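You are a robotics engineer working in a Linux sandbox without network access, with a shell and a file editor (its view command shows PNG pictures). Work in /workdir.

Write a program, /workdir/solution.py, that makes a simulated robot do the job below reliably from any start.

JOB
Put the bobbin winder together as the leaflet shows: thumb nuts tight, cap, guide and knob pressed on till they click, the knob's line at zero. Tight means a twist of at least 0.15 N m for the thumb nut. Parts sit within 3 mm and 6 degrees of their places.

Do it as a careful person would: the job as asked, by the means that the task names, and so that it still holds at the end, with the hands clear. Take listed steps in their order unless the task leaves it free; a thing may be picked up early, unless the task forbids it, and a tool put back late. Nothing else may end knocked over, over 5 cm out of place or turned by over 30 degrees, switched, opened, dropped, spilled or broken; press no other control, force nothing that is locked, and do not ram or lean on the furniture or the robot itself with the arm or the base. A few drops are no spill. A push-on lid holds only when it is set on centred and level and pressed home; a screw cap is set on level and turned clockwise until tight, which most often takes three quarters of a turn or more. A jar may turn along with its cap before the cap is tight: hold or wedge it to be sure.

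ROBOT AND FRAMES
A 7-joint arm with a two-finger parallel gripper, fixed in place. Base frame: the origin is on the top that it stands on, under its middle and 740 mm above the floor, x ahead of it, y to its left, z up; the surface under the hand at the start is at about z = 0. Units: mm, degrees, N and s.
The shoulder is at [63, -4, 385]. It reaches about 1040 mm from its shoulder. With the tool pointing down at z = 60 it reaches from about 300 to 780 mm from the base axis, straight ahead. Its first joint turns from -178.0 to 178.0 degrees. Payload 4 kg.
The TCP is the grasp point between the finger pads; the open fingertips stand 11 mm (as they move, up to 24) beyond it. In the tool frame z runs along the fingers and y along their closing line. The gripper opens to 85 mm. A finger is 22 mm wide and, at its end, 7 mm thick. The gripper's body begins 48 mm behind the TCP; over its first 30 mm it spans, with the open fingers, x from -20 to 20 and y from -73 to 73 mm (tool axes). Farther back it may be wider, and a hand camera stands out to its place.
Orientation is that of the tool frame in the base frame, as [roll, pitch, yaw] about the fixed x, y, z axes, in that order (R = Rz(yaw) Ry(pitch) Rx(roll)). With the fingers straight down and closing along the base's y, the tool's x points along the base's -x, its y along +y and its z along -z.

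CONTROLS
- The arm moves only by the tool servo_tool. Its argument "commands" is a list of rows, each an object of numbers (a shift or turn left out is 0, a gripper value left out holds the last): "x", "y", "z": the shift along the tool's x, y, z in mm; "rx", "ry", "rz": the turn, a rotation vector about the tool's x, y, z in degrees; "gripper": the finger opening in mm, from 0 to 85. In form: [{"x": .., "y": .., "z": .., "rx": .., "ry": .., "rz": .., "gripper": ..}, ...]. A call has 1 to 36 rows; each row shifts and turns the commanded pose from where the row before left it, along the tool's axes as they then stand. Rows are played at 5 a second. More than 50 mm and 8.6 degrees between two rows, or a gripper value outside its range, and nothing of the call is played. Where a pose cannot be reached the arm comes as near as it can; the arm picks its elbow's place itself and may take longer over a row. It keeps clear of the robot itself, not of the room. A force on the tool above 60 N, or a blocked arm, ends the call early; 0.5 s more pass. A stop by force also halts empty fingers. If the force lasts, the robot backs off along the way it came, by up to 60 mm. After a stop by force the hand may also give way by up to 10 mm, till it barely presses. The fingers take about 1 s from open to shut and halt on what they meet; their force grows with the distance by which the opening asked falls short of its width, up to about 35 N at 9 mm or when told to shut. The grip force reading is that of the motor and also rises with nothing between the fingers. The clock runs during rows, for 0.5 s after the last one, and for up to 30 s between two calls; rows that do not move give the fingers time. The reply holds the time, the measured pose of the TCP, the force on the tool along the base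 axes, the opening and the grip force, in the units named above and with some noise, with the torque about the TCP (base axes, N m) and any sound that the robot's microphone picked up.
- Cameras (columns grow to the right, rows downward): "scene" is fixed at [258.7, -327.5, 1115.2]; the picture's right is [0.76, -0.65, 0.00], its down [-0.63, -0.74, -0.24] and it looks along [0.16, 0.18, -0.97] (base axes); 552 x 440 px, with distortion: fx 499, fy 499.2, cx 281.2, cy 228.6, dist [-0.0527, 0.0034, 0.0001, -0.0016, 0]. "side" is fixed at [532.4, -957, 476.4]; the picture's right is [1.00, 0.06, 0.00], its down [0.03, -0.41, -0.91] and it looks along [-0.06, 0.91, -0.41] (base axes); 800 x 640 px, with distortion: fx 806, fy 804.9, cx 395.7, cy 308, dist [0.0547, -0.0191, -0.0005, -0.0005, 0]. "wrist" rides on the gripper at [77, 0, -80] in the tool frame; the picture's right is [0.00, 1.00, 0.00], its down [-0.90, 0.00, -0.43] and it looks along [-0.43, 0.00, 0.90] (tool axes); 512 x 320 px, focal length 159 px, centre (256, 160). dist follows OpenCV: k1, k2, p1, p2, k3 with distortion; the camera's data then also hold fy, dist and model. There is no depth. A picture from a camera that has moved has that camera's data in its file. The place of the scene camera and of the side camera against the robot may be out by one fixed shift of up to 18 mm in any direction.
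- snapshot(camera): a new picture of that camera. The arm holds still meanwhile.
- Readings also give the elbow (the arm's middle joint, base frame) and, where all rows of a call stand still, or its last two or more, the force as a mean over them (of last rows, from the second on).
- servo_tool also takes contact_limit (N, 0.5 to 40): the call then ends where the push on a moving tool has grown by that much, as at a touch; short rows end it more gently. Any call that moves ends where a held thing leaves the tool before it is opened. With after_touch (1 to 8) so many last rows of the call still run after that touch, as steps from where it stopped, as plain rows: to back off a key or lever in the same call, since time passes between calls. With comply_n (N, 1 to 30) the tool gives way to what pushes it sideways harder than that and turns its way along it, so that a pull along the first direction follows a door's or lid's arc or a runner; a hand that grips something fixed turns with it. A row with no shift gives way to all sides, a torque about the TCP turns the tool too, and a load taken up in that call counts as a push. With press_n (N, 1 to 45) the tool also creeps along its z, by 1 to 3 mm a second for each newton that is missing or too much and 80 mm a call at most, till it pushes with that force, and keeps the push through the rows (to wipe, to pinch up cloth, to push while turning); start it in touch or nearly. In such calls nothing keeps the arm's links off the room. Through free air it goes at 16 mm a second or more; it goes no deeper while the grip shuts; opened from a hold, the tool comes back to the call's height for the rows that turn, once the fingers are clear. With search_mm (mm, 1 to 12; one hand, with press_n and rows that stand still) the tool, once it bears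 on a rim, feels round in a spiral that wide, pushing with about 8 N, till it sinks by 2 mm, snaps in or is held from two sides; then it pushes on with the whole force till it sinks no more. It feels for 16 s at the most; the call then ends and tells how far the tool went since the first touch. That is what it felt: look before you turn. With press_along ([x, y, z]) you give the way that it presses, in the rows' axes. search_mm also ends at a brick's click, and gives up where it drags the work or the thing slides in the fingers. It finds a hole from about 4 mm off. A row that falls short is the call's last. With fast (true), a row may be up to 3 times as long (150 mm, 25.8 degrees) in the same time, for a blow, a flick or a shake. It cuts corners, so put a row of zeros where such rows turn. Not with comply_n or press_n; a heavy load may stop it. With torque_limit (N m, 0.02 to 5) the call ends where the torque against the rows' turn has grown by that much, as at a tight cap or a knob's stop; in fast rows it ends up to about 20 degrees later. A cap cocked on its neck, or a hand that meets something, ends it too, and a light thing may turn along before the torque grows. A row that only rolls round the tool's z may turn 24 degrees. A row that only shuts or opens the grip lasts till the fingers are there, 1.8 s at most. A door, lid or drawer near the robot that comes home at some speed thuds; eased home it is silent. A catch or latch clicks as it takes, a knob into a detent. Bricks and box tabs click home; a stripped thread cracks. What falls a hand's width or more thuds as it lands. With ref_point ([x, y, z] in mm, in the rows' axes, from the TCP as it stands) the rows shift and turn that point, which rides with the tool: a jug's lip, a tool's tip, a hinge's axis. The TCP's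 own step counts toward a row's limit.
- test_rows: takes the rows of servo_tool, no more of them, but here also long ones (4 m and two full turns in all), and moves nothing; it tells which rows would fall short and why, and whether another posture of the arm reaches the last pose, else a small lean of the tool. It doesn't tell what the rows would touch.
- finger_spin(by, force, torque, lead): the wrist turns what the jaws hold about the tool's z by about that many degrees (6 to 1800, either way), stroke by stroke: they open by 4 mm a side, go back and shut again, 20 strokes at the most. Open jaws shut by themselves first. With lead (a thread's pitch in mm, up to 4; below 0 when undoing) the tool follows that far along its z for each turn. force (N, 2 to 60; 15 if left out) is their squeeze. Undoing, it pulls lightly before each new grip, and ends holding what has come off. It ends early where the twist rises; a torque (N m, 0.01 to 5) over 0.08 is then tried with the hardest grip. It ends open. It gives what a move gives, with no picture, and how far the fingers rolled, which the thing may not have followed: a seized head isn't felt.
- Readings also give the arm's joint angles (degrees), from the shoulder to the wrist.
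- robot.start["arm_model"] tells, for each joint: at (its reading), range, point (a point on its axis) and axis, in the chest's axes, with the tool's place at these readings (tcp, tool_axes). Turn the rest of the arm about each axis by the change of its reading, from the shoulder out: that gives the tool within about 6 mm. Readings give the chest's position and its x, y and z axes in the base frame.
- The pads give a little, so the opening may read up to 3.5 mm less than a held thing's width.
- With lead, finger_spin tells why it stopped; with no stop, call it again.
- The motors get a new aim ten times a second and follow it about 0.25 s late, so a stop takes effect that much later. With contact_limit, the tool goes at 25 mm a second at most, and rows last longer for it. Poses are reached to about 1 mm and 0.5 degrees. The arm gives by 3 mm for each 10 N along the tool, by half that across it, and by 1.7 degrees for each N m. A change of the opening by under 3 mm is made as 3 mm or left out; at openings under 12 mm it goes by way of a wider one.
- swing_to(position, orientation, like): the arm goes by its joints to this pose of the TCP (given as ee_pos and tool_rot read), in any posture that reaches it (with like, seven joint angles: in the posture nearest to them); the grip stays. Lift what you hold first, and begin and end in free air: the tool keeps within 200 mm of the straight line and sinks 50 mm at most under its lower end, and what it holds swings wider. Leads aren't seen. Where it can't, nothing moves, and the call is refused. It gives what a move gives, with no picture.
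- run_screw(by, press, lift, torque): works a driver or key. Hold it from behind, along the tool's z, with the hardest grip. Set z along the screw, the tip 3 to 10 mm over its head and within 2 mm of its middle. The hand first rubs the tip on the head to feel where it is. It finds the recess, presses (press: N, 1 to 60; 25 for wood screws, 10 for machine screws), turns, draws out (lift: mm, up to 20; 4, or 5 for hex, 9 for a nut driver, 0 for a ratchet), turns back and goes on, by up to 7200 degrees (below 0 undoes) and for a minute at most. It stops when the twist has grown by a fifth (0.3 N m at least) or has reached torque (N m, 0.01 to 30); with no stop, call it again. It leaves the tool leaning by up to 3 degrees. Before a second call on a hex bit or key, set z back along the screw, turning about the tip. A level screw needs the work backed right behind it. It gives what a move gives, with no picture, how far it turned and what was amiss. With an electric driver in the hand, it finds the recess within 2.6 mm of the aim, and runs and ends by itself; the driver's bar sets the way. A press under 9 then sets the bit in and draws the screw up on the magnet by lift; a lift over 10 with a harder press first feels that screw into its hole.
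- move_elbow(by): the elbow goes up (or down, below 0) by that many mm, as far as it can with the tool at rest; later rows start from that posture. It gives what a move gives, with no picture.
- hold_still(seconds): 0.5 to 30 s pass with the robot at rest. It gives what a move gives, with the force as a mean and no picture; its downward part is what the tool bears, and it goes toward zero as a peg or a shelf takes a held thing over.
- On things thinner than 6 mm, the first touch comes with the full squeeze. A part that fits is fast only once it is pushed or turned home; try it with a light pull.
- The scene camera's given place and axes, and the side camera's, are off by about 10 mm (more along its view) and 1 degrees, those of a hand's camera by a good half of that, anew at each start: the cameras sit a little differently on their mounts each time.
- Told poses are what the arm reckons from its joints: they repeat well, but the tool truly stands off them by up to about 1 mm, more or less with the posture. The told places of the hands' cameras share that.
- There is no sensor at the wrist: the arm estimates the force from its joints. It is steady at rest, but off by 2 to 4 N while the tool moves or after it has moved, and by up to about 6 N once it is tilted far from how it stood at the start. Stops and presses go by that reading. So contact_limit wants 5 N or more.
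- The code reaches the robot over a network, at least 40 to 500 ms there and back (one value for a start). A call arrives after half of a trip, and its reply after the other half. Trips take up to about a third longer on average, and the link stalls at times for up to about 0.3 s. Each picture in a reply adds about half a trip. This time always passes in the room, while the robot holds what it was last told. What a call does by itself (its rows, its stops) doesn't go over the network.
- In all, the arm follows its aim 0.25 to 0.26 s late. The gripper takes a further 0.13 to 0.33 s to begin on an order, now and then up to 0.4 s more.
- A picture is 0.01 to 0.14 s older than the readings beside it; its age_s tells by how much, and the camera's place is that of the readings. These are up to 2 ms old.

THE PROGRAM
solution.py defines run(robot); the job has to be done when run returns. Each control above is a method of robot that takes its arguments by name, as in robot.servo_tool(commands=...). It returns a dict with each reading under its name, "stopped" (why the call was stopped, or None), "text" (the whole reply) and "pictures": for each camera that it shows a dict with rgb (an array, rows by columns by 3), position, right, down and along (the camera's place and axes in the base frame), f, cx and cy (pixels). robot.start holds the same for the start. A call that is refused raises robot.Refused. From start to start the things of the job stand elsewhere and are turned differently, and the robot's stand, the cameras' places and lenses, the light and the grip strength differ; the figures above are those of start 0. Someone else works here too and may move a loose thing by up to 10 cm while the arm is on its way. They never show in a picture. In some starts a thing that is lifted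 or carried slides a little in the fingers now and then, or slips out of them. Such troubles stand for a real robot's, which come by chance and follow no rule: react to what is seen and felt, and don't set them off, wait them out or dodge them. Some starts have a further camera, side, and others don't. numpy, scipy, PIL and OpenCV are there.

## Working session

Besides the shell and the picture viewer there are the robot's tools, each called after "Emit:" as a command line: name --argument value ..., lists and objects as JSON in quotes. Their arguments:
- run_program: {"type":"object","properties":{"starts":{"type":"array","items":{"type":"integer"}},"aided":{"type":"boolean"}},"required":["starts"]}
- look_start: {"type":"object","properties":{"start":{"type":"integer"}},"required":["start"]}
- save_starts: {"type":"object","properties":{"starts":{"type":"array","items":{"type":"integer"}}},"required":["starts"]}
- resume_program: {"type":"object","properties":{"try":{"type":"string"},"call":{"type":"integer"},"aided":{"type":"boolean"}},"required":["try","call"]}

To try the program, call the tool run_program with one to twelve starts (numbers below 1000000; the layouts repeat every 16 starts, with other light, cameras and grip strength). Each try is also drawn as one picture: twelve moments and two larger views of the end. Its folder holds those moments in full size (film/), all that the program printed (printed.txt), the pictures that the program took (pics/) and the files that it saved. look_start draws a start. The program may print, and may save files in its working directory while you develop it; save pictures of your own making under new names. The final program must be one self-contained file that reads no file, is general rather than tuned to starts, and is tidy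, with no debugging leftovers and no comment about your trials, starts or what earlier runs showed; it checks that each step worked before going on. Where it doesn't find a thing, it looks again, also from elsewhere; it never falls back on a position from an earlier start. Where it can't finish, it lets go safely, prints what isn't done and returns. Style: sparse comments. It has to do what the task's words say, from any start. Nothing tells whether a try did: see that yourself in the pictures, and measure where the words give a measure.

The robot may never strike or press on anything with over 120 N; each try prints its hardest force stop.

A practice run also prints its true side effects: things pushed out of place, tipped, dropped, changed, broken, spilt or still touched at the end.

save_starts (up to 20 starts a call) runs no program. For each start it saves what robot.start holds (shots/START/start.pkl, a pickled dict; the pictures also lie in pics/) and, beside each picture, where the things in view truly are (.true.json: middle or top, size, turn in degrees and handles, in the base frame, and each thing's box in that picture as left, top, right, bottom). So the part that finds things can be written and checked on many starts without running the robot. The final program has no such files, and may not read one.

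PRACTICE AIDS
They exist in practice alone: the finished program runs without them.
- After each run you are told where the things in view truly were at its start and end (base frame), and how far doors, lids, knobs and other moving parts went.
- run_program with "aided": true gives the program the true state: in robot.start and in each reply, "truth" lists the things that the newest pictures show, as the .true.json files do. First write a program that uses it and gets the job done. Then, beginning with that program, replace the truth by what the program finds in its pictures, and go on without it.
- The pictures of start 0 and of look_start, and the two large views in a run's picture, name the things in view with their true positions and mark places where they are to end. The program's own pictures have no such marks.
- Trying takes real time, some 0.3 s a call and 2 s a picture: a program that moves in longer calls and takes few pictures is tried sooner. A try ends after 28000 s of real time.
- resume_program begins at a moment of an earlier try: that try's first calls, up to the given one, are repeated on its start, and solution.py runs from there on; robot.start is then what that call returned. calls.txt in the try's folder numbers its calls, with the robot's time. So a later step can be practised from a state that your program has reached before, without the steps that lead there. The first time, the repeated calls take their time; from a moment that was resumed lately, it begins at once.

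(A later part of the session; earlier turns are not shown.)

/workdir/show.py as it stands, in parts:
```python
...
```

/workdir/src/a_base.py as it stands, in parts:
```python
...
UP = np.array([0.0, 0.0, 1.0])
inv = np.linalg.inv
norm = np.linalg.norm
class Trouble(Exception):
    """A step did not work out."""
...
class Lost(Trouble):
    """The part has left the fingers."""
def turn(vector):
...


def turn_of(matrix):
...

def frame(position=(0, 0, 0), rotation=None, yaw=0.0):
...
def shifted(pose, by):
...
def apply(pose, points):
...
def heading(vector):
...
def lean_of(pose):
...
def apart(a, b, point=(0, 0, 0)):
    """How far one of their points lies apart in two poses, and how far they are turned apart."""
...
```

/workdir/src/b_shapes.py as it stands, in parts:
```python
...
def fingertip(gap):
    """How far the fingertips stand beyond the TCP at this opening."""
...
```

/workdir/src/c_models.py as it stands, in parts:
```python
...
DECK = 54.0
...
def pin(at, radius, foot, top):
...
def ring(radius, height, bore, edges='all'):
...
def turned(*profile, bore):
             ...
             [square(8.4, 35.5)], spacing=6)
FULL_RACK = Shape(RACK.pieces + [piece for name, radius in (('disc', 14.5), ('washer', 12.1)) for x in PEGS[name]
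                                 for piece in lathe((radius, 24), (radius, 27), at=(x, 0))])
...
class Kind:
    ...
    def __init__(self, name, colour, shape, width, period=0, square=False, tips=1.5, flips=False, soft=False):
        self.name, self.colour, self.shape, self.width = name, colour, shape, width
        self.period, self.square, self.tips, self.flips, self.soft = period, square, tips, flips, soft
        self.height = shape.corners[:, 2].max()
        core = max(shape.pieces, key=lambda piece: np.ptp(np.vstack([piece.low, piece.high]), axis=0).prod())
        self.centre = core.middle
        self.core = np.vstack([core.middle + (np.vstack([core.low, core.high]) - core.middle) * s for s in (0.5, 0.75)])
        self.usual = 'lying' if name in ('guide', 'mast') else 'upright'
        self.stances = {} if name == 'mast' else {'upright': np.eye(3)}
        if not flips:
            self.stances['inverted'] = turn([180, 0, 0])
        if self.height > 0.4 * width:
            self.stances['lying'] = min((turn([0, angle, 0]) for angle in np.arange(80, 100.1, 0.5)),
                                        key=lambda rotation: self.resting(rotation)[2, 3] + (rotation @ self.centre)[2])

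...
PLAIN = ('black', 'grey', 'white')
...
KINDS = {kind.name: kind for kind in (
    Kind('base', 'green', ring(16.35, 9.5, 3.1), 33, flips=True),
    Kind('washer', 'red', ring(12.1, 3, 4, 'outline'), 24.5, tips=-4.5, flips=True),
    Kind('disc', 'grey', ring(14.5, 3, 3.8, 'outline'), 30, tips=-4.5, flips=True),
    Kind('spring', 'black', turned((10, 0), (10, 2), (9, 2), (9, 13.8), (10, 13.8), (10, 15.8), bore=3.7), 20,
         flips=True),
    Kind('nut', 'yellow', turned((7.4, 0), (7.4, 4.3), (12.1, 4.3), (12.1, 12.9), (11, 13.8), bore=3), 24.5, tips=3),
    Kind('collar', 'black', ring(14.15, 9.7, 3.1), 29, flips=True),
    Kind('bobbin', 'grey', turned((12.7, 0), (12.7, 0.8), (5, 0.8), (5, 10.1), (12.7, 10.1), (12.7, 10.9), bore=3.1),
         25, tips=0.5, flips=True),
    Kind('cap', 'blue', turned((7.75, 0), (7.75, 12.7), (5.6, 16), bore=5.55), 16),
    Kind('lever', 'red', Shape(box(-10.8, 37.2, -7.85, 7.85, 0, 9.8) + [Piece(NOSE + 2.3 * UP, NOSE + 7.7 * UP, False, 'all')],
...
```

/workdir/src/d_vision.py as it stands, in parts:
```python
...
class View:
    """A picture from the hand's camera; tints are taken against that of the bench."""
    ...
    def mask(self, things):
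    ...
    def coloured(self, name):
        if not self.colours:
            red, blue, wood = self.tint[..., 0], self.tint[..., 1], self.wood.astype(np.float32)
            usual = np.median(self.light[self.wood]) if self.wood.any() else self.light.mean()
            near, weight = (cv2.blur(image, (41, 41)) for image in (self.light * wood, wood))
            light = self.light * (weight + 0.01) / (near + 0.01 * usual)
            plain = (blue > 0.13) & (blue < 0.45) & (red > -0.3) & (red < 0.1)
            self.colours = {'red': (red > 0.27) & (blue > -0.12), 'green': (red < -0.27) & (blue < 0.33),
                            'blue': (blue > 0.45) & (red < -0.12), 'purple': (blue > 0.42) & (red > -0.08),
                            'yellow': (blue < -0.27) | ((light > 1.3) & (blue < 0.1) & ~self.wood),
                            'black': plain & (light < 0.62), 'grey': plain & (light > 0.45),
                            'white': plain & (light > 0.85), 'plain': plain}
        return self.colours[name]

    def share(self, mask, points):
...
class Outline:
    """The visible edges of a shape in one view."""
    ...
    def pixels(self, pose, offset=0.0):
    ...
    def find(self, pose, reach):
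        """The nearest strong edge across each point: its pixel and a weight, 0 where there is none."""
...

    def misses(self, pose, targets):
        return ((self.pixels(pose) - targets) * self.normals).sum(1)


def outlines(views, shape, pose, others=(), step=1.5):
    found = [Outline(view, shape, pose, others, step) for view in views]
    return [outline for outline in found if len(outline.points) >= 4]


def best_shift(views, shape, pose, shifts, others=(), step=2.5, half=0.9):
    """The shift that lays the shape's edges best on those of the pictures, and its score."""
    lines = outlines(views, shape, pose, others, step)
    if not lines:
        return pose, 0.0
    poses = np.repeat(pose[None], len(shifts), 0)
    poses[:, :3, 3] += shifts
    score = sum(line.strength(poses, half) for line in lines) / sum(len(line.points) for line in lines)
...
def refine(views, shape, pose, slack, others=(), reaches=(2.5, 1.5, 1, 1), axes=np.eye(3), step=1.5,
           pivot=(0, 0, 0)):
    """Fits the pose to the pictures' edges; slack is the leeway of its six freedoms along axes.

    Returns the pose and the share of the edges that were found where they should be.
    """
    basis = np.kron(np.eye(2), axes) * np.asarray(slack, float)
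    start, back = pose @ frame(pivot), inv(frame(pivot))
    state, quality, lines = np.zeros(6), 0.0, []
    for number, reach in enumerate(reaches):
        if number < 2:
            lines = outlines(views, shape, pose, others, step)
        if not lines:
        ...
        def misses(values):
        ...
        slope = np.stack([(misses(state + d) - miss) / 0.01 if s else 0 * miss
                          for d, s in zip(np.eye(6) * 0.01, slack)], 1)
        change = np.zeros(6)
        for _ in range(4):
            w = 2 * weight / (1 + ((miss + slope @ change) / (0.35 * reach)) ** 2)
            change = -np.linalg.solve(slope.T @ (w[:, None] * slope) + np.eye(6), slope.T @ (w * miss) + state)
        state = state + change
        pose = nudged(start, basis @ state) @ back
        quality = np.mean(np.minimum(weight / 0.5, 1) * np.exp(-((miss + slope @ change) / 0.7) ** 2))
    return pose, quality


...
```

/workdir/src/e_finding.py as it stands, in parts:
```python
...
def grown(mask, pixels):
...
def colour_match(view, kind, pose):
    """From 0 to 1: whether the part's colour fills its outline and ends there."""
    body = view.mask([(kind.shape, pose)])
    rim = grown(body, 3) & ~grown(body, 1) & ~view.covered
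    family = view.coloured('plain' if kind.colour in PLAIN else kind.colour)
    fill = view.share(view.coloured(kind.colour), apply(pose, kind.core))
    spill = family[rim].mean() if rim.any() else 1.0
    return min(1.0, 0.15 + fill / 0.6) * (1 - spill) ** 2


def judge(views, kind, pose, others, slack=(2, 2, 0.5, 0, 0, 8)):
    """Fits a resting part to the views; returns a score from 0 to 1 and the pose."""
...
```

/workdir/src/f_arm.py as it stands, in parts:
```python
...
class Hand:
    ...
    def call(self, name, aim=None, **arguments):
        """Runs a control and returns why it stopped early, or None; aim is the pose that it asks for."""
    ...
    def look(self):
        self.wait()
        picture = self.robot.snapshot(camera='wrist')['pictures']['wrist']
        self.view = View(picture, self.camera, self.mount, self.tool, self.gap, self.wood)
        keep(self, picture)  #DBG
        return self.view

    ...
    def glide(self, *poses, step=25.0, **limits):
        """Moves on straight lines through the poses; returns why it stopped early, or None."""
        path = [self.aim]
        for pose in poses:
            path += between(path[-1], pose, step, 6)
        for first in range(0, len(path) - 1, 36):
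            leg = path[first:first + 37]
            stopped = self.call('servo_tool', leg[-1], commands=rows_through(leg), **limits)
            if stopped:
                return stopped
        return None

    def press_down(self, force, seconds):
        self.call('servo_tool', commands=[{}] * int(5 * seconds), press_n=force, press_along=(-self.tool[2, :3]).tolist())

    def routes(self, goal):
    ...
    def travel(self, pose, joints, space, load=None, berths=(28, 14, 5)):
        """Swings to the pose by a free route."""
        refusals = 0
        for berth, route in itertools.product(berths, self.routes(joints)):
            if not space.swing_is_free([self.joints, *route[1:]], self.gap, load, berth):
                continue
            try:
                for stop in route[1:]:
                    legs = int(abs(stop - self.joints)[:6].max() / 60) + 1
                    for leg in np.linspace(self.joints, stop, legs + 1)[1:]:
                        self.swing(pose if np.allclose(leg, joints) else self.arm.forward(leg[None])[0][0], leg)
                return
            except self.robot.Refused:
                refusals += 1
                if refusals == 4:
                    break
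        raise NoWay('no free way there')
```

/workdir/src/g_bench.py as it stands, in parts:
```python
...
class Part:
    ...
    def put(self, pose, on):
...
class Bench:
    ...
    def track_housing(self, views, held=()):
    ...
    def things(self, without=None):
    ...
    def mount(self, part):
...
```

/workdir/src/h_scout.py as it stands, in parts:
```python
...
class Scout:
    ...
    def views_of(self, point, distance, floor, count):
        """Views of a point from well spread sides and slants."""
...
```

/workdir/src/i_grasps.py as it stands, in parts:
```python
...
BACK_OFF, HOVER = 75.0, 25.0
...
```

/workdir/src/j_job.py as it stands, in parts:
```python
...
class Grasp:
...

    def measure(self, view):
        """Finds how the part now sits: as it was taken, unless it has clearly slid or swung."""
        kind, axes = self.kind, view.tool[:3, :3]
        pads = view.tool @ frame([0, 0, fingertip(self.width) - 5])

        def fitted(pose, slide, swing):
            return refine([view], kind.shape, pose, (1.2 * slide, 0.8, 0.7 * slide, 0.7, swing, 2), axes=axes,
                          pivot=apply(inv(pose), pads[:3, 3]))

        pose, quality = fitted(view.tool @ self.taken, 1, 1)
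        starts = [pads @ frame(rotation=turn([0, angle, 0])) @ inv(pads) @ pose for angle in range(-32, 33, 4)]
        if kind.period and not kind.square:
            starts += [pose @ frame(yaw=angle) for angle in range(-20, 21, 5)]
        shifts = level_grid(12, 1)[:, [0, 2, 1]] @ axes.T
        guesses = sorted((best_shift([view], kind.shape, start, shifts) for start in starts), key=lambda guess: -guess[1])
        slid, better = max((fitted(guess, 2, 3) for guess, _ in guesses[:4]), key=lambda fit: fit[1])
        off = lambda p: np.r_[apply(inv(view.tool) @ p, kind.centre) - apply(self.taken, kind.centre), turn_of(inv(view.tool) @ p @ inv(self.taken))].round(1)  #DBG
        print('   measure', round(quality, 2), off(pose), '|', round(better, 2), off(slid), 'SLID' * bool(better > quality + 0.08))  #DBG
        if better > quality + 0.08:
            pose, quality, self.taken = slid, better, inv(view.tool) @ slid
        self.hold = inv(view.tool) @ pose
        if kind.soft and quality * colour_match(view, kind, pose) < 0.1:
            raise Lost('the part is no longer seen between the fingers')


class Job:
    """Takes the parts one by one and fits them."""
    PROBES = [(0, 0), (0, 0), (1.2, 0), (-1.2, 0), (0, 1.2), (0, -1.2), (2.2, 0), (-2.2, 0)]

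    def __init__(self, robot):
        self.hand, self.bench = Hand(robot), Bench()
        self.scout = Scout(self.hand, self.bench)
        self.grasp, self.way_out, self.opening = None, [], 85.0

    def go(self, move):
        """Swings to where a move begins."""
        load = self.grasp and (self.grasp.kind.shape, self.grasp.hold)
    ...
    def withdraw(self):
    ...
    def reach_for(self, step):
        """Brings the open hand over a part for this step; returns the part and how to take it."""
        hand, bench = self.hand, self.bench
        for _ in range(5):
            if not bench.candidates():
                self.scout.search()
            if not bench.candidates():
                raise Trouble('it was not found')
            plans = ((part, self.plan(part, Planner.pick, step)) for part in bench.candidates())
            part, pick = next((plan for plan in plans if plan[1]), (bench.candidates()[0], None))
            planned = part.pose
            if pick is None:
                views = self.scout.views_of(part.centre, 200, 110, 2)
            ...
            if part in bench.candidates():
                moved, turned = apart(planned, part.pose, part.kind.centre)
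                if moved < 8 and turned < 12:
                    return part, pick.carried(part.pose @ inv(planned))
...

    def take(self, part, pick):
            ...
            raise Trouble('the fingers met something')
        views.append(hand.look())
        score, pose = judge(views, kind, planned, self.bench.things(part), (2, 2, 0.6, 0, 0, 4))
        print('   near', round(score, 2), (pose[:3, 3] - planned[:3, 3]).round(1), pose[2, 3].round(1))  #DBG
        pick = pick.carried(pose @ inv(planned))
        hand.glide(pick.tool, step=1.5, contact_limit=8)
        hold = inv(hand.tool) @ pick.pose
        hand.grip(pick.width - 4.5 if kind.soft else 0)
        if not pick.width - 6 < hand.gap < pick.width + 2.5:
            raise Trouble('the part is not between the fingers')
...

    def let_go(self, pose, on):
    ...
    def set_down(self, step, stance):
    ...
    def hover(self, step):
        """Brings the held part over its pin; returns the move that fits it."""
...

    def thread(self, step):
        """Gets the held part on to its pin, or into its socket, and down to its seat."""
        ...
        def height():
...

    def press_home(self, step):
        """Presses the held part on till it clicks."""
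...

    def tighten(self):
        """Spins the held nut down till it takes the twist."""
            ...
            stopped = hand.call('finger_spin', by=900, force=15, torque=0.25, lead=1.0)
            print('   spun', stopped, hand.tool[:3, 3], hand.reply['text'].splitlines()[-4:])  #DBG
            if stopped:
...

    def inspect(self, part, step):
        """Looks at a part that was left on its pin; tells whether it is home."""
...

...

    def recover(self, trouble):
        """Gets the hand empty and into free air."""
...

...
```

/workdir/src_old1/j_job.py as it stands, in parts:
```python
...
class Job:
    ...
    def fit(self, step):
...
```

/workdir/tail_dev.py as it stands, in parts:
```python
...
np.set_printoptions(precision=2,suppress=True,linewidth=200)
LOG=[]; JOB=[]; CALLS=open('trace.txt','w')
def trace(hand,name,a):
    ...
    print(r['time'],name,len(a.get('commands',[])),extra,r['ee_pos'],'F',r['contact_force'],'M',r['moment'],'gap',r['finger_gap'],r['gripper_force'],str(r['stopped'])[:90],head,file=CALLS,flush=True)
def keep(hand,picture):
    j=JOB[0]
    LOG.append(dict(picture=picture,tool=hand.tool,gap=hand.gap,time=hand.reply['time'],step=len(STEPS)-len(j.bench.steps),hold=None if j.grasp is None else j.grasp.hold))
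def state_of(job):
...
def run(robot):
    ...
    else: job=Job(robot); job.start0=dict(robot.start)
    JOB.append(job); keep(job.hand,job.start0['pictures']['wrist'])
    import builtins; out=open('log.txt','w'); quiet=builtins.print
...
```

View /workdir/v/a.png

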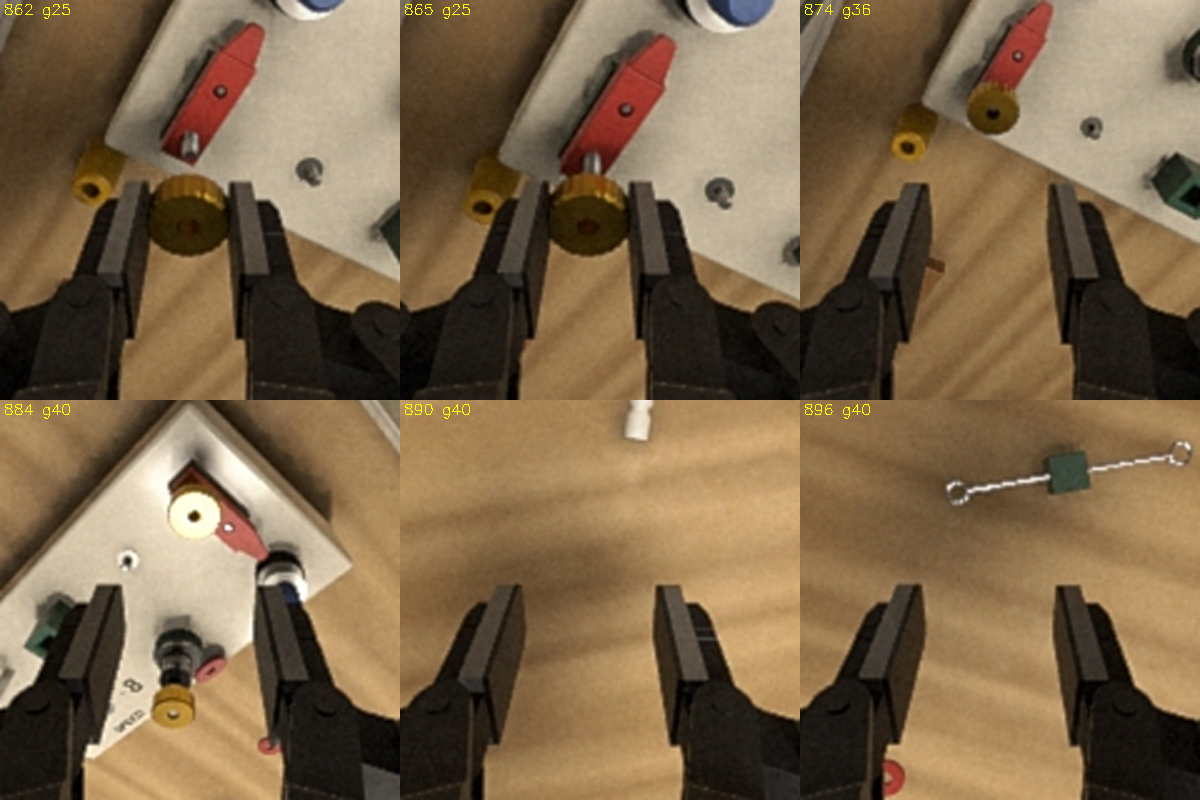

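View /workdir/v/show.png

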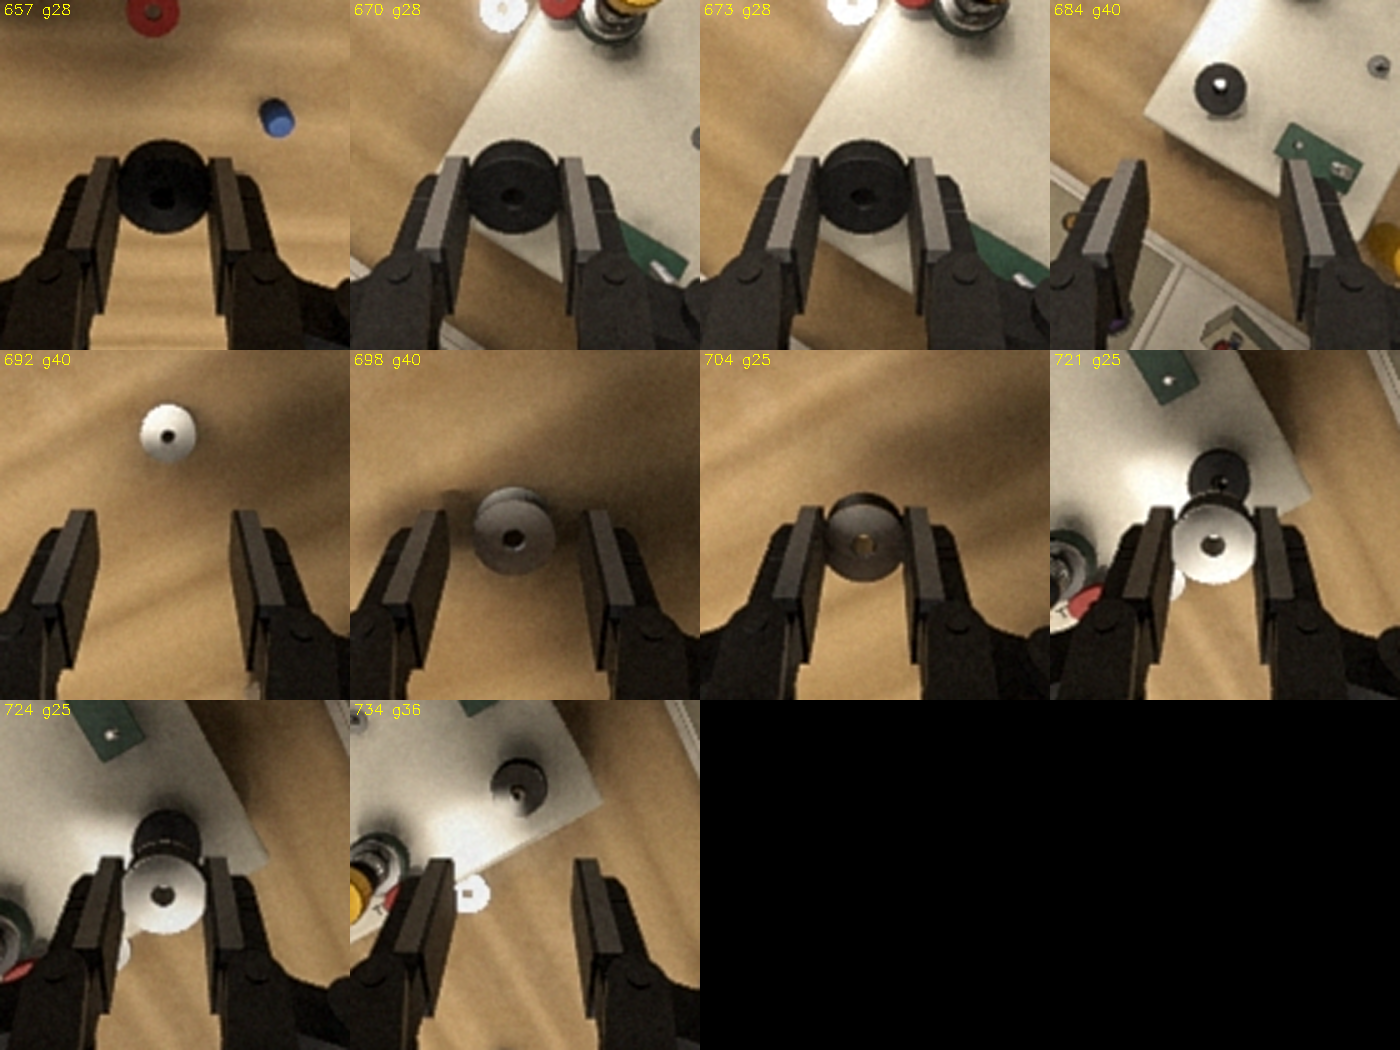

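```bash
cd /workdir && grep -v "track\|  new\|gone\|measure\|near\|spun" runs/013_start0/log.txt | cut -c1-150 | sed -n '24,200p' | head -70; tail -12 runs/013_start0/trace.txt | cut -c1-200; python - <<'E'
import json,glob
f=sorted(glob.glob('/workdir/shots/0/pics/*wrist*true.json'))[0]; print(open(f).read()[:700])
E
```

```text
   enter (0, 0) 0 BLOCKED -1.1 off [0.3 0.9] dF [ 0.6  1.3 -1.8]
   enter (0, 0) 0  -5.4 off [-0.5 -0.6] dF [-1.2  0.2  0.1]
   down True 98.6 want 73.3
   inspect 0.08 [ 0.1  0.3 -2.1] 0 | 0.0 -2.0 False
spring t 431.7 nothing [ 93. 229.   8.] lean 0.0 tilt -20.0 cost 0.7 
   review {'spring': 0.86, 'collar': 0.44, 'bobbin': 0.46, 'knob': 0.31} [ 93.5 228.4   7.8]
   enter (0, 0) 0  -5.2 off [-0.3  0.3] dF [ 0.2  1.  -0.2]
   down False 75.0 want 75.7
   inspect 0.06 [-0.1 -0.   1.4] 0 | 0.09 4.1 False
nut t 477.2 nothing [237. 193.   9.] lean 0.0 tilt -20.0 cost 0.4 
   review {'nut': 0.81, 'holder': 0.02} [236.5 192.9   8.5]
   TROUBLE 492.1 the part is not between the fingers
nut t 496.4 nothing [ 737. -165.    9.] lean 0.0 tilt 10.0 cost 0.1 
   review {'nut': 0.75, 'holder': 0.41} [ 737.  -164.2    8.6]
   enter (0, 0) 0  -6.2 off [-0.2 -0.1] dF [-0.2 -1.3  0.2]
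   down False 97.8 want 92.8
   inspect 0.8 [-0.7  0.2  4. ] 0 | 0.81 6.7 False
nut t 539.3 pin [442. -67. 105.] lean 0.0 tilt 0.0 cost 0.0 
   review {'nut': 0.87} [442.4 -67.4 104.7]
   inspect 0.73 [-0.2 -0.  -1.2] 0 | 0.73 -1.2 True
collar t 745.9 nothing [ 644. -423.    5.] lean 0.0 tilt 10.0 cost 0.1 
   review {'spring': 0.16, 'collar': 0.87, 'knob': 0.58} [ 644.7 -422.6    4.9]
   enter (0, 0) 0  -2.3 off [0.1 0.3] dF [-2.8 -1.   8. ]
   down True 75.6 want 54.6
   inspect 0.0 [-0.6 -0.1 -2.1] 0 | 0.0 -4.4 False
bobbin t 789.1 nothing [ 566. -262.    5.] lean 0.0 tilt 0.0 cost 0.0 
   review {'collar': 0.12, 'bobbin': 0.81, 'guide': 0.22, 'knob': 0.12} [ 565.9 -261.9    5.3]
   enter (0, 0) 0  -5.0 off [0.3 1.3] dF [-2.2 -0.2  0.4]
   down False 63.6 want 64.4
   inspect 0.0 [-0.3 -0.3 -1.3] 0 | 0.0 -1.8 False
cap t 834.8 nothing [ 406. -314.    6.] lean 0.0 tilt 0.0 cost 0.1 
   review {'cap': 0.84} [ 405.8 -314.     6.3]
   enter (0, 0) 0  -5.5 off [-0.1  0.1] dF [ 1.3 -0.3 -0.3]
   down False 75.4 want 74.7
   press 20 True 74.7
   inspect 0.85 [ 0. -0. -0.] 0 | 0.84 0.1 True
lever t 880.5 nothing [ 388. -193.    5.] lean 0.0 tilt 0.0 cost 0.5 
   review {'lever': 0.89} [ 388.  -192.9    5. ]
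   enter (0, 0) 0  -20.9 off [-0.4 -0.1] dF [-0.6 -0.   1.5]
   down False 63.6 want 63.8
   inspect 0.73 [-0.6  0.5  1.2] 0.7 | 0.73 1.3 False
nut t 923.3 nothing [180. 172.   9.] lean 0.0 tilt -30.0 cost 0.6 
   review {'nut': 0.82, 'holder': 0.31} [179.9 170.6   8.4]
   enter (0, 0) 0  -6.0 off [-0.3  0.8] dF [ 1.8  0.2 -2.1]
   down False 80.0 want 74.0
   inspect 0.81 [ 0.1 -0.2  5.6] 0 | 0.81 5.6 False
nut t 962.5 pin [ 550. -111.   88.] lean 0.0 tilt 0.0 cost 0.0 
   review {'nut': 0.82} [ 550.1 -111.4   87.7]
   inspect 0.81 [-0.2  0.1 -0.2] 0 | 0.8 0.1 True
guide t 1161.3 nothing [ 655. -264.    7.] lean 90.0 tilt 45.0 cost 1.4 
   review {'bobbin': 0.26, 'guide': 0.59} [ 655.  -263.7    7.1]
   TROUBLE 1192.0 no free way there
   TROUBLE 1192.0 no free way there
   TROUBLE 1192.0 no free way there
   TROUBLE 1192.0 no free way there
   TROUBLE 1192.0 no free way there
   TROUBLE 1192.0 no free way there
   TROUBLE 1192.0 no free way there
   TROUBLE 1192.0 no free way there
   TROUBLE 1192.0 no free way there
   TROUBLE 1192.0 no free way there
   TROUBLE 1192.0 no free way there
   TROUBLE 1192.0 no free way there
Traceback (most recent call last):
  File "solution.py", line 1951, in run
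    try: job.assemble()
         ~~~~~~~~~~~~^^
  File "solution.py", line 1908, in assemble
    self.do(self.bench.steps[0])
    ~~~~~~~^^^^^^^^^^^^^^^^^^^^^
1170.2 swing_to 0 {} [627.6, -196.0, 79.2] F [0.5, 0.5, 1.8] M [0.22, 0.12, -0.1] gap 30.4 0.1 None []
1171.3 hold_still 0 {'seconds': 0.5} [627.9, -196.1, 79.5] F [0.8, 0.5, 2.0] M [0.23, 0.16, -0.14] gap 30.4 0.2 None []
1175.2 servo_tool 16 {'contact_limit': 8} [644.6, -244.2, 28.9] F [-0.6, 0.7, 0.5] M [0.03, 0.07, -0.14] gap 30.4 0.0 None []
1176.3 hold_still 0 {'seconds': 0.5} [644.7, -243.4, 29.1] F [-0.7, 0.7, 0.5] M [0.02, 0.05, -0.13] gap 30.4 0.1 None []
1177.7 servo_tool 3 {'contact_limit': 8} [647.1, -245.3, 26.4] F [-0.2, 0.9, 1.2] M [-0.06, 0.08, -0.09] gap 30.4 0.0 None []
1179.1 servo_tool 1 {} [647.2, -245.4, 26.4] F [-0.5, 1.3, 1.0] M [-0.12, 0.03, -0.09] gap 14.9 35.2 None []
1180.1 servo_tool 2 {'contact_limit': 15} [646.7, -245.9, 31.1] F [-0.4, 0.2, 0.7] M [0.0, -0.06, 0.01] gap 14.9 35.8 None []
1181.7 servo_tool 5 {} [623.6, -198.6, 84.5] F [-1.8, 0.8, 0.6] M [0.18, -0.16, -0.18] gap 14.9 34.7 None []
1182.8 hold_still 0 {'seconds': 0.5} [623.9, -198.7, 84.1] F [-2.2, 0.9, 0.8] M [0.13, -0.21, -0.19] gap 14.9 34.7 None []
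1186.2 swing_to 0 {} [699.1, -196.7, 405.1] F [-0.5, 1.4, 1.0] M [-0.08, -0.04, -0.55] gap 14.9 34.5 None []
1189.1 swing_to 0 {} [489.4, -151.2, 334.4] F [0.3, 0.3, 0.3] M [0.05, 0.03, -0.11] gap 14.9 34.9 None []
1192.0 swing_to 0 {} [623.7, -198.8, 233.4] F [-1.8, 0.6, 1.3] M [-0.17, -0.14, 0.18] gap 14.9 34.3 None []
{"time_s": 0.0, "things": [{"name": "winder housing", "centre": [469.0, -42.0, 58.0], "size": [260.0, 140.0, 116.0], "yaw": -60.0, "tilt": 0, "foot_top_z": [0.0, 116.0], "box": [27, 77, 167, 187]}, {"name": "tension base", "centre": [259.0, 50.0, 5.0], "size": [33.0, 33.0, 10.0], "yaw": 10.0, "tilt": 0, "foot_top_z": [0.0, 10.0], "box": [102, 15, 125, 39]}, {"name": "felt washer", "centre": [308.0, 298.0, 26.0], "size": [25.0, 25.0, 3.0], "yaw": -48.0, "tilt": 0, "foot_top_z": [24.0, 27.0], "box": [237, 48, 250, 64]}, {"name": "tension disc", "centre": [268.0, 343.0, 26.0], "size": [30.0, 30.0, 3.0], "yaw": -48.0, "tilt": 0, "foot_top_z": [24.0, 27.0], "box": [259, 19, 276, 40]}, {"name": "t
```

```bash
cd /workdir && python show.py 013_start0 480 497 2.5 3 80 && awk '$1>478 && $1<497' runs/013_start0/trace.txt | cut -c1-200; grep -A4 "^nut t 477" runs/013_start0/log.txt; tail -5 runs/013_start0/calls.txt | cut -c1-400; grep -i -m3 refus runs/013_start0/calls.txt | cut -c1-500
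```

```text
3
478.5 servo_tool 1 {} [472.1, -75.4, 174.9] F [-0.2, -0.7, -0.2] M [-0.06, 0.17, -0.09] gap 40.0 0.0 None []
479.9 swing_to 0 {} [472.5, -75.6, 244.9] F [-0.4, 1.0, 0.7] M [-0.38, -0.01, 0.08] gap 40.0 0.0 None []
483.0 swing_to 0 {} [264.8, 209.9, 100.2] F [-1.9, -0.2, 1.2] M [0.05, -0.27, 0.05] gap 40.0 0.0 None []
484.1 hold_still 0 {'seconds': 0.5} [265.2, 209.9, 100.3] F [-1.8, -0.2, 0.9] M [0.04, -0.25, 0.04] gap 40.0 0.0 None []
488.0 servo_tool 16 {'contact_limit': 8} [243.3, 196.5, 33.3] F [-0.1, -0.6, 1.3] M [-0.06, 0.05, 0.16] gap 40.0 0.1 None []
489.1 hold_still 0 {'seconds': 0.5} [243.6, 196.5, 33.2] F [-0.2, -0.2, 1.4] M [-0.08, 0.05, 0.17] gap 40.0 0.1 None []
490.5 servo_tool 3 {'contact_limit': 8} [242.1, 196.4, 29.4] F [-1.2, 1.5, 1.7] M [-0.26, -0.2, 0.32] gap 40.0 0.0 None []
492.1 servo_tool 1 {} [242.1, 196.4, 29.5] F [-0.7, 0.3, 1.0] M [-0.1, -0.09, 0.15] gap 0.0 27.0 None []
493.7 servo_tool 1 {} [242.1, 196.4, 29.4] F [-0.6, 0.5, 0.9] M [-0.13, -0.07, 0.18] gap 40.0 0.1 None []
495.3 servo_tool 5 {} [264.5, 208.6, 100.3] F [-0.8, 0.2, 1.4] M [-0.13, -0.23, -0.02] gap 40.0 0.1 None []
496.4 hold_still 0 {'seconds': 0.5} [264.2, 208.5, 99.8] F [-1.0, 0.1, 1.8] M [-0.1, -0.28, -0.02] gap 40.0 0.0 None []
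nut t 477.2 nothing [237. 193.   9.] lean 0.0 tilt -20.0 cost 0.4 
   review {'nut': 0.81, 'holder': 0.02} [236.5 192.9   8.5]
   near 0.23 [-0.2 -0.1 -0.2] -0.3
   TROUBLE 492.1 the part is not between the fingers
nut t 496.4 nothing [ 737. -165.    9.] lean 0.0 tilt 10.0 cost 0.1 
535 1182.8 s hold_still
536 1182.9 s snapshot
537 1186.2 s swing_to
538 1189.1 s swing_to
539 1192.0 s swing_to
```

View /workdir/v/show.png

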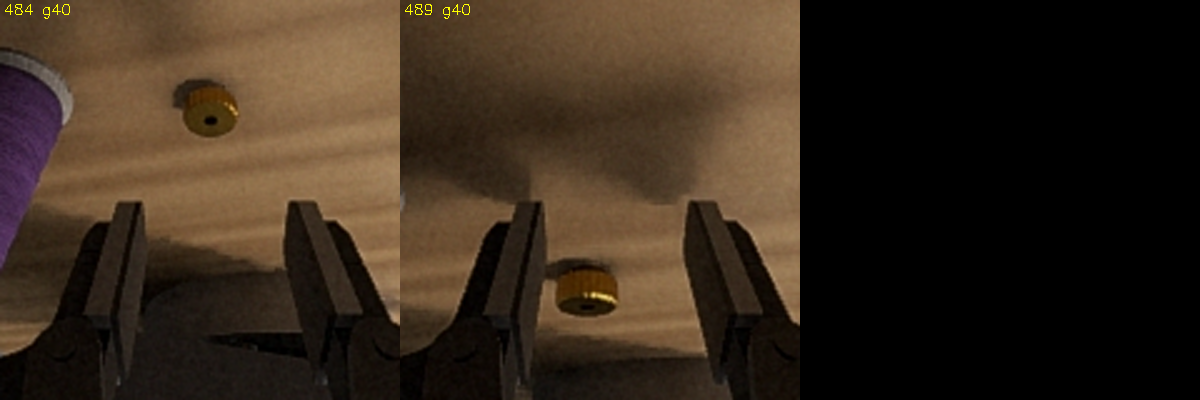

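```bash
cd /workdir && cp -r src src_old2 && python - <<'E'
import re
def sub(f,a,b,n=1):
    s=open(f).read(); assert s.count(a)>=1,(f,a); open(f,'w').write(s.replace(a,b) if n==0 else s.replace(a,b,n))
c='src/c_models.py'
sub(c,"ring(16.35, 9.5, 3.1)","ring(16.3, 9.9, 3.6)")
sub(c,"ring(12.1, 3, 4, 'outline')","ring(12.3, 2.9, 3.7, 'outline')")
sub(c,"ring(14.5, 3, 3.8, 'outline')","ring(14.35, 3, 3.9, 'outline')")
sub(c,"ring(14.15, 9.7, 3.1)","ring(14.4, 9.7, 3.5)")
sub(c,"turned((7.4, 0), (7.4, 4.3), (12.1, 4.3), (12.1, 12.9), (11, 13.8), bore=3)","turned((7.1, 0), (7.1, 4.5), (12.2, 4.5), (12.2, 12.7), (11, 13.8), bore=3)")
sub(c,"turned((7.75, 0), (7.75, 12.7), (5.6, 16), bore=5.55)","turned((7.85, 0), (7.85, 12.4), (5.55, 16.1), bore=5.5)")
sub(c,"(('disc', 14.5), ('washer', 12.1))","(('disc', 14.35), ('washer', 12.3))")

e='src/e_finding.py'
sub(e,'''    body = view.mask([(kind.shape, pose)])
    rim = grown(body, 3) & ~grown(body, 1) & ~view.covered
    family = view.coloured('plain' if kind.colour in PLAIN else kind.colour)
    fill = view.share(view.coloured(kind.colour), apply(pose, kind.core))
    spill = family[rim].mean() if rim.any() else 1.0
    return min(1.0, 0.15 + fill / 0.6) * (1 - spill) ** 2
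''','''    family, core = view.coloured('plain' if kind.colour in PLAIN else kind.colour), apply(pose, kind.core)
    if core[:, 2].min() > DECK:
        return min(1.0, 0.15 + view.share(family | view.coloured('glare'), core) / 0.6)
    body = view.mask([(kind.shape, pose)])
    rim = grown(body, 3) & ~grown(body, 1) & ~view.covered
    fill = view.share(view.coloured(kind.colour) | view.coloured('glare'), core)
    spill = family[rim].mean() if rim.any() else 1.0
    return min(1.0, 0.15 + fill / 0.6) * (1 - spill) ** 2
''')
d='src/d_vision.py'
sub(d,"'white': plain & (light > 0.85), 'plain': plain}","'white': plain & (light > 0.85), 'plain': plain, 'glare': self.light > 232}")
sub(d,'''    def misses(self, pose, targets):
        return ((self.pixels(pose) - targets) * self.normals).sum(1)
''','''    def misses(self, pose, targets):
        return ((self.pixels(pose) - targets) * self.normals).sum(1)


def agreement(weights, misses):
    """The share of the edges that were found where they should be."""
    return np.mean(np.minimum(weights / 0.5, 1) * np.exp(-(misses / 0.7) ** 2)) if len(weights) else 0.0


def outer_agreement(view, shape, pose):
    line = Outline(view, shape, pose)
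    if not line.outer.any():
        return 0.0
    targets, weights = line.find(pose, 1)
    return agreement(weights[line.outer], line.misses(pose, targets)[line.outer])
''')
sub(d,"quality = np.mean(np.minimum(weight / 0.5, 1) * np.exp(-((miss + slope @ change) / 0.7) ** 2))","quality = agreement(weight, miss + slope @ change)")
sub(d,"Returns the pose and the share of the edges that were found where they should be.","Returns the pose and its agreement with the edges.")

f='src/f_arm.py'
sub(f,'''        picture = self.robot.snapshot(camera='wrist')['pictures']['wrist']
        self.view = View(picture, self.camera, self.mount, self.tool, self.gap, self.wood)
        keep(self, picture)  #DBG
''','''        reply = self.robot.snapshot(camera='wrist')
        self.view = View(reply['pictures']['wrist'], self.camera, self.mount, self.tool, self.gap, self.wood)
        keep(self, reply)  #DBG
''')
sub(f,'''    def press_down(self, force, seconds):
        self.call('servo_tool', commands=[{}] * int(5 * seconds), press_n=force, press_along=(-self.tool[2, :3]).tolist())
''','''    def press_down(self, force, seconds, **search):
        self.call('servo_tool', commands=[{}] * int(5 * seconds), press_n=force,
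                  press_along=(-self.tool[2, :3]).tolist(), **search)
''')
sub(f,'''            except self.robot.Refused:
''','''            except self.robot.Refused as error:
                print('   refused', error, self.joints, leg, joints)  #DBG
''')
t='tail_dev.py'
sub(t,'''def keep(hand,picture):
    j=JOB[0]
    LOG.append(dict(picture=picture,''','''NAMES=dict(base='tension base',washer='felt washer',disc='tension disc',spring='tension spring',nut='thumb nut',collar='drive collar',bobbin='empty bobbin',lever='stop lever',pad='felt pad',holder='cone holder',cone='quilting thread cone',mast='square mast',bar='eyelet bar',cap='cap',guide='guide',knob='knob')
def truth_of(job,kind,pose):
    th=LOG[-1]['truth'] or []
    if isinstance(th,dict): th=th.get('things',[])
    c=apply(pose,kind.shape.middle); L=[t for t in th if NAMES[kind.name] in t['name'] and 'centre' in t and norm(np.subtract(t['centre'],c))<30]
    if not L: return ''
    t=min(L,key=lambda t:norm(np.subtract(t['centre'],c)))
    return f"T{(job.hand.tool[:3,:3].T@np.subtract(t['centre'],c)).round(1)} tilt {t['tilt']}/{lean_of(pose):.0f}"
def keep(hand,reply):
    j=JOB[0]; picture=reply['pictures']['wrist']
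    LOG.append(dict(truth=reply.get('truth'),taken=None if j.grasp is None else j.grasp.taken,picture=picture,''')
sub(t,"keep(job.hand,job.start0['pictures']['wrist'])","keep(job.hand,job.start0)")

j='src/j_job.py'
s=open(j).read()
a=s.index("    def measure(self, view):"); b=s.index("class Job:")
s=s[:a]+'''    def measure(self, view):
        """Finds how the part now sits: as it was taken, unless its outline is no longer there.

        One picture tells little about distance, so the part is only sought across the line of sight.
        """
        kind, tool = self.kind, view.tool
        before = tool @ self.taken
        sight = apply(before, kind.centre) - view.eye
        across = np.cross(tool[:3, 1], sight) / norm(sight)
        axes = np.c_[across, tool[:3, 1], np.cross(across, tool[:3, 1])]
        pivot = np.clip(apply(inv(self.taken), [0, 0, fingertip(self.width) - 4]), *kind.core_range)

        def fitted(pose, swing):
            pose = refine([view], kind.shape, pose, (0.7, 0.5, 0.1, 0.2, swing, 0.3), axes=axes, pivot=pivot)[0]
            return pose, outer_agreement(view, kind.shape, pose)

        pose, quality = fitted(before, 0.3)
        hinge = frame(apply(before, pivot), tool[:3, :3])
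        shifts = np.arange(-12, 12.1, 0.7)[:, None] * across
        guesses = [best_shift([view], kind.shape, hinge @ frame(rotation=turn([0, angle, 0])) @ inv(hinge) @ before, shifts)
                   for angle in range(-32, 33, 4)]
        slid, better = max((fitted(guess, 2) for guess, _ in sorted(guesses, key=lambda guess: -guess[1])[:4]),
                           key=lambda fit: fit[1])
        off = lambda p: np.r_[(apply(p, pivot) - apply(before, pivot)) @ axes[:, :2], turn_of(inv(tool) @ p @ inv(self.taken))[1]].round(1)  #DBG
        print('   measure', round(quality, 2), off(pose), '|', round(better, 2), off(slid), 'SLID' * bool(better > max(quality + 0.2, 0.6)), truth_of(JOB[0], kind, before))  #DBG
        if better > max(quality + 0.2, 0.6):
            pose, quality, self.taken = slid, better, inv(tool) @ slid
        if kind.period and not kind.square:
            pose = refine([view], kind.shape, pose, (0, 0, 0, 0, 0, 5), axes=pose[:3, :3])[0]
        self.hold = inv(tool) @ pose
        if kind.soft and quality * colour_match(view, kind, pose) < 0.1:
            raise Lost('the part is no longer seen between the fingers')
        return quality


'''+s[b:]
s=s.replace("    PROBES = [(0, 0), (0, 0), (1.2, 0), (-1.2, 0), (0, 1.2), (0, -1.2), (2.2, 0), (-2.2, 0)]\n","")
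s=s.replace("moved, turned = apart(planned, part.pose, part.kind.centre)\n                if moved < 8 and turned < 12:","if np.less(apart(planned, part.pose, part.kind.centre), (8, 12)).all():")
s=s.replace('''        views.append(hand.look())
        score, pose = judge(views, kind, planned, self.bench.things(part), (2, 2, 0.6, 0, 0, 4))
        print('   near', round(score, 2), (pose[:3, 3] - planned[:3, 3]).round(1), pose[2, 3].round(1))  #DBG
''','''        views.append(hand.look())
        others = self.bench.things(part)
        pose = judge(views, kind, planned, others, (2, 2, 0.6, 0, 0, 4))[1]
        near = refine(views[1:], kind.shape, pose, (0.3, 0.3, 0, 0, 0, 0), others)[1]
        print('   near', round(near, 2), (pose[:3, 3] - planned[:3, 3]).round(1), pose[2, 3].round(1), truth_of(self, kind, pose))  #DBG
        if near < 0.3 and len(part.misses) < 3:
            raise Trouble('the part has moved')
''')
a=s.index("    def thread(self, step):"); b=s.index("    def press_home(self, step):")
s=s[:a]+'''    def height(self):
        """How high the foot of the held part is over that of the housing."""
        return self.grasp.pose[2, 3] - self.bench.housing[2, 3]

    def lower(self, height, step, force):
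        return self.hand.glide(shifted(self.hand.aim, (height - self.height()) * UP), step=step, contact_limit=force)

    def thread(self, step):
        """Gets the held part on to its pin, or into its socket; returns how low the fingers may take it."""
        hand, grasp, kind = self.hand, self.grasp, step.kind
        place = self.hover(step)
        off = inv(self.bench.housing @ step.seat) @ place.pose
        yaw = round(heading(off[:, 0]) / kind.period) * kind.period if kind.period else heading(off[:, 0])
        self.opening = place.opening

        def at(height):
            return self.bench.housing @ step.seat @ frame((height - step.height) * UP, yaw=yaw + twist) @ inv(grasp.hold)

        for twist in np.array([0, 2.5, -2.5, 0, 5, -5]) * kind.square:
            hand.glide(at(step.entry + 9), step=5, contact_limit=8)
            self.sight(step)
            self.way_out = [at(step.entry + HOVER)]
            err = turn([0, 0, np.random.rand() * 360]) @ [AIM_ERROR, 0, 0]; at0 = at; at = lambda h: shifted(at0(h), err)  #DBG
            hand.glide(at(step.entry + 6), at(step.entry + 3), step=3, contact_limit=8)
            stopped = hand.glide(at(step.threaded - 1.5), step=1.5, contact_limit=6)
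            at = at0  #DBG
            print('   enter', twist, 'BLOCKED' * bool(stopped), round(self.height() - step.entry, 1), 'off', (inv(self.bench.housing @ step.seat) @ grasp.pose)[:2, 3].round(1), 'F', hand.reply['contact_force'])  #DBG
            if self.height() > max(step.threaded, step.entry - 5):
                hand.press_down(8, 1, search_mm=4)
                print('   felt', round(self.height() - step.entry, 1), 'off', (inv(self.bench.housing @ step.seat) @ grasp.pose)[:2, 3].round(1), hand.reply['stopped'], hand.reply['text'].splitlines()[-2:])  #DBG
            if self.height() < step.threaded + 0.5:
                return step.height + off[2, 3]
            hand.glide(shifted(hand.tool, (step.entry + 9 - self.height()) * UP), step=4)
        raise Trouble('the part does not go on')

    def seat(self, step, lowest):
        """Takes a threaded part down as far as it goes freely."""
        if self.height() > lowest + 4:
            self.lower(lowest + 3, 4, 10)
        if self.height() > lowest + 5:
            self.hand.press_down(10, 1, search_mm=2)
        if self.height() > lowest:
            self.lower(lowest - 1, 1, 6)
        quality = self.grasp.measure(self.hand.look())
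        off = (inv(self.bench.housing @ step.seat) @ self.grasp.pose)[:3, 3]
        print('   down', round(self.height(), 1), 'want', round(lowest, 1), off.round(1), round(quality, 2))  #DBG
        return abs(self.height() - lowest) < 2.5 and norm(off[:2]) < 3 and quality > 0.35

'''+s[b:]
s=s.replace('''            if stopped:
                part.fast = True
                return
''','''            if stopped:
                part.fast = 'torque asked' in stopped
                return
''').replace("print('   spun', stopped, hand.tool[:3, 3], hand.reply['text'].splitlines()[-4:])","print('   spun', stopped, hand.tool[:3, 3], [l for l in hand.reply['text'].splitlines() if 'rolled' in l])")
a=s.index("    def inspect(self, part, step):"); b=s.index("    def recover(self, trouble):")
s=s[:a]+'''    def on_pin(self, part, step, views):
        """The score and the pose of a part that stands anywhere on its pin."""
        kind, others, seat = part.kind, self.bench.things(part), self.bench.housing @ step.seat
        start, slack = seat @ frame(yaw=heading((inv(seat) @ part.pose)[:, 0])), (0.5, 0.5, 1.5, 0, 0, 4)
        shifts = np.arange(0, step.entry - step.height + 2, 0.5)[:, None] * UP
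        home = judge(views, kind, start, others, slack)
        high = judge(views, kind, best_shift(views, kind.shape, start, shifts, others)[0], others, slack)
        print('   on pin', round(home[0], 2), (inv(seat) @ home[1])[:3, 3].round(1), '|', round(high[0], 2), (inv(seat) @ high[1])[:3, 3].round(1), part.fast, truth_of(self, kind, home[1]))  #DBG
        return high if high[0] > home[0] + 0.15 else home

    def inspect(self, part, step):
        """Looks at a part that was left on its pin; tells whether it is home."""
        bench, kind = self.bench, part.kind
        views = [self.hand.look()]
        bench.track_housing(views)
        score, pose = self.on_pin(part, step, views)
        if score < 0.45 or not (part.fast or step.fit == 'screw'):
            views += self.scout.views_of(part.centre, 170, 90, 2)
            score, pose = self.on_pin(part, step, views)
        if score < (0.2 if part.fast else 0.4):
            bench.parts.remove(part)
            raise Trouble('the part is not on its pin')
        part.put(pose, 'pin')
        off = inv(bench.housing @ step.seat) @ pose
        askew = abs((heading(off[:, 0]) + kind.period / 2) % kind.period - kind.period / 2) if kind.period else 0
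        print('   inspect', round(score, 2), off[:3, 3].round(1), round(askew, 1))  #DBG
        return off[2, 3] < (4 if part.fast else 2.6) and askew < 4 and (part.fast or step.fit == 'loose')

    def advance(self, step):
        """Takes the part for this step and brings it one stage on."""
        hand = self.hand
        part, pick = self.reach_for(step)
        on_pin, hand.clicked, lowest = part.on == 'pin', False, step.height
        self.take(part, pick)
        if not on_pin:
            if hand.glide(self.way_out[0], step=4, contact_limit=15):
                raise Trouble('the part does not come away')
            self.withdraw()
            self.grasp.measure(hand.look())
            if pick.stance is not None:
                return self.set_down(step, pick.stance)
            lowest = self.thread(step)
        if step.fit == 'loose':
            part.fast = self.seat(step, lowest)
        elif step.fit == 'click':
            self.press_home(step)
        elif on_pin:
            self.tighten()
        else:
            self.lower(step.entry - 8, 1, 6)
        self.let_go(part.pose if step.fit == 'screw' and on_pin else self.grasp.pose, 'pin')
        if self.inspect(part, step):
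            self.bench.mount(part)

'''+s[b:]
open(j,'w').write(s)
sub(c,"        self.usual = 'lying'","        self.core_range = self.core.min(0), self.core.max(0)\n        self.usual = 'lying'")
sub(t,"LOG=[]; JOB=[];","AIM_ERROR=0.0\nLOG=[]; JOB=[];")
E
python build.py tail_dev.py
```

```text
2004 lines
```

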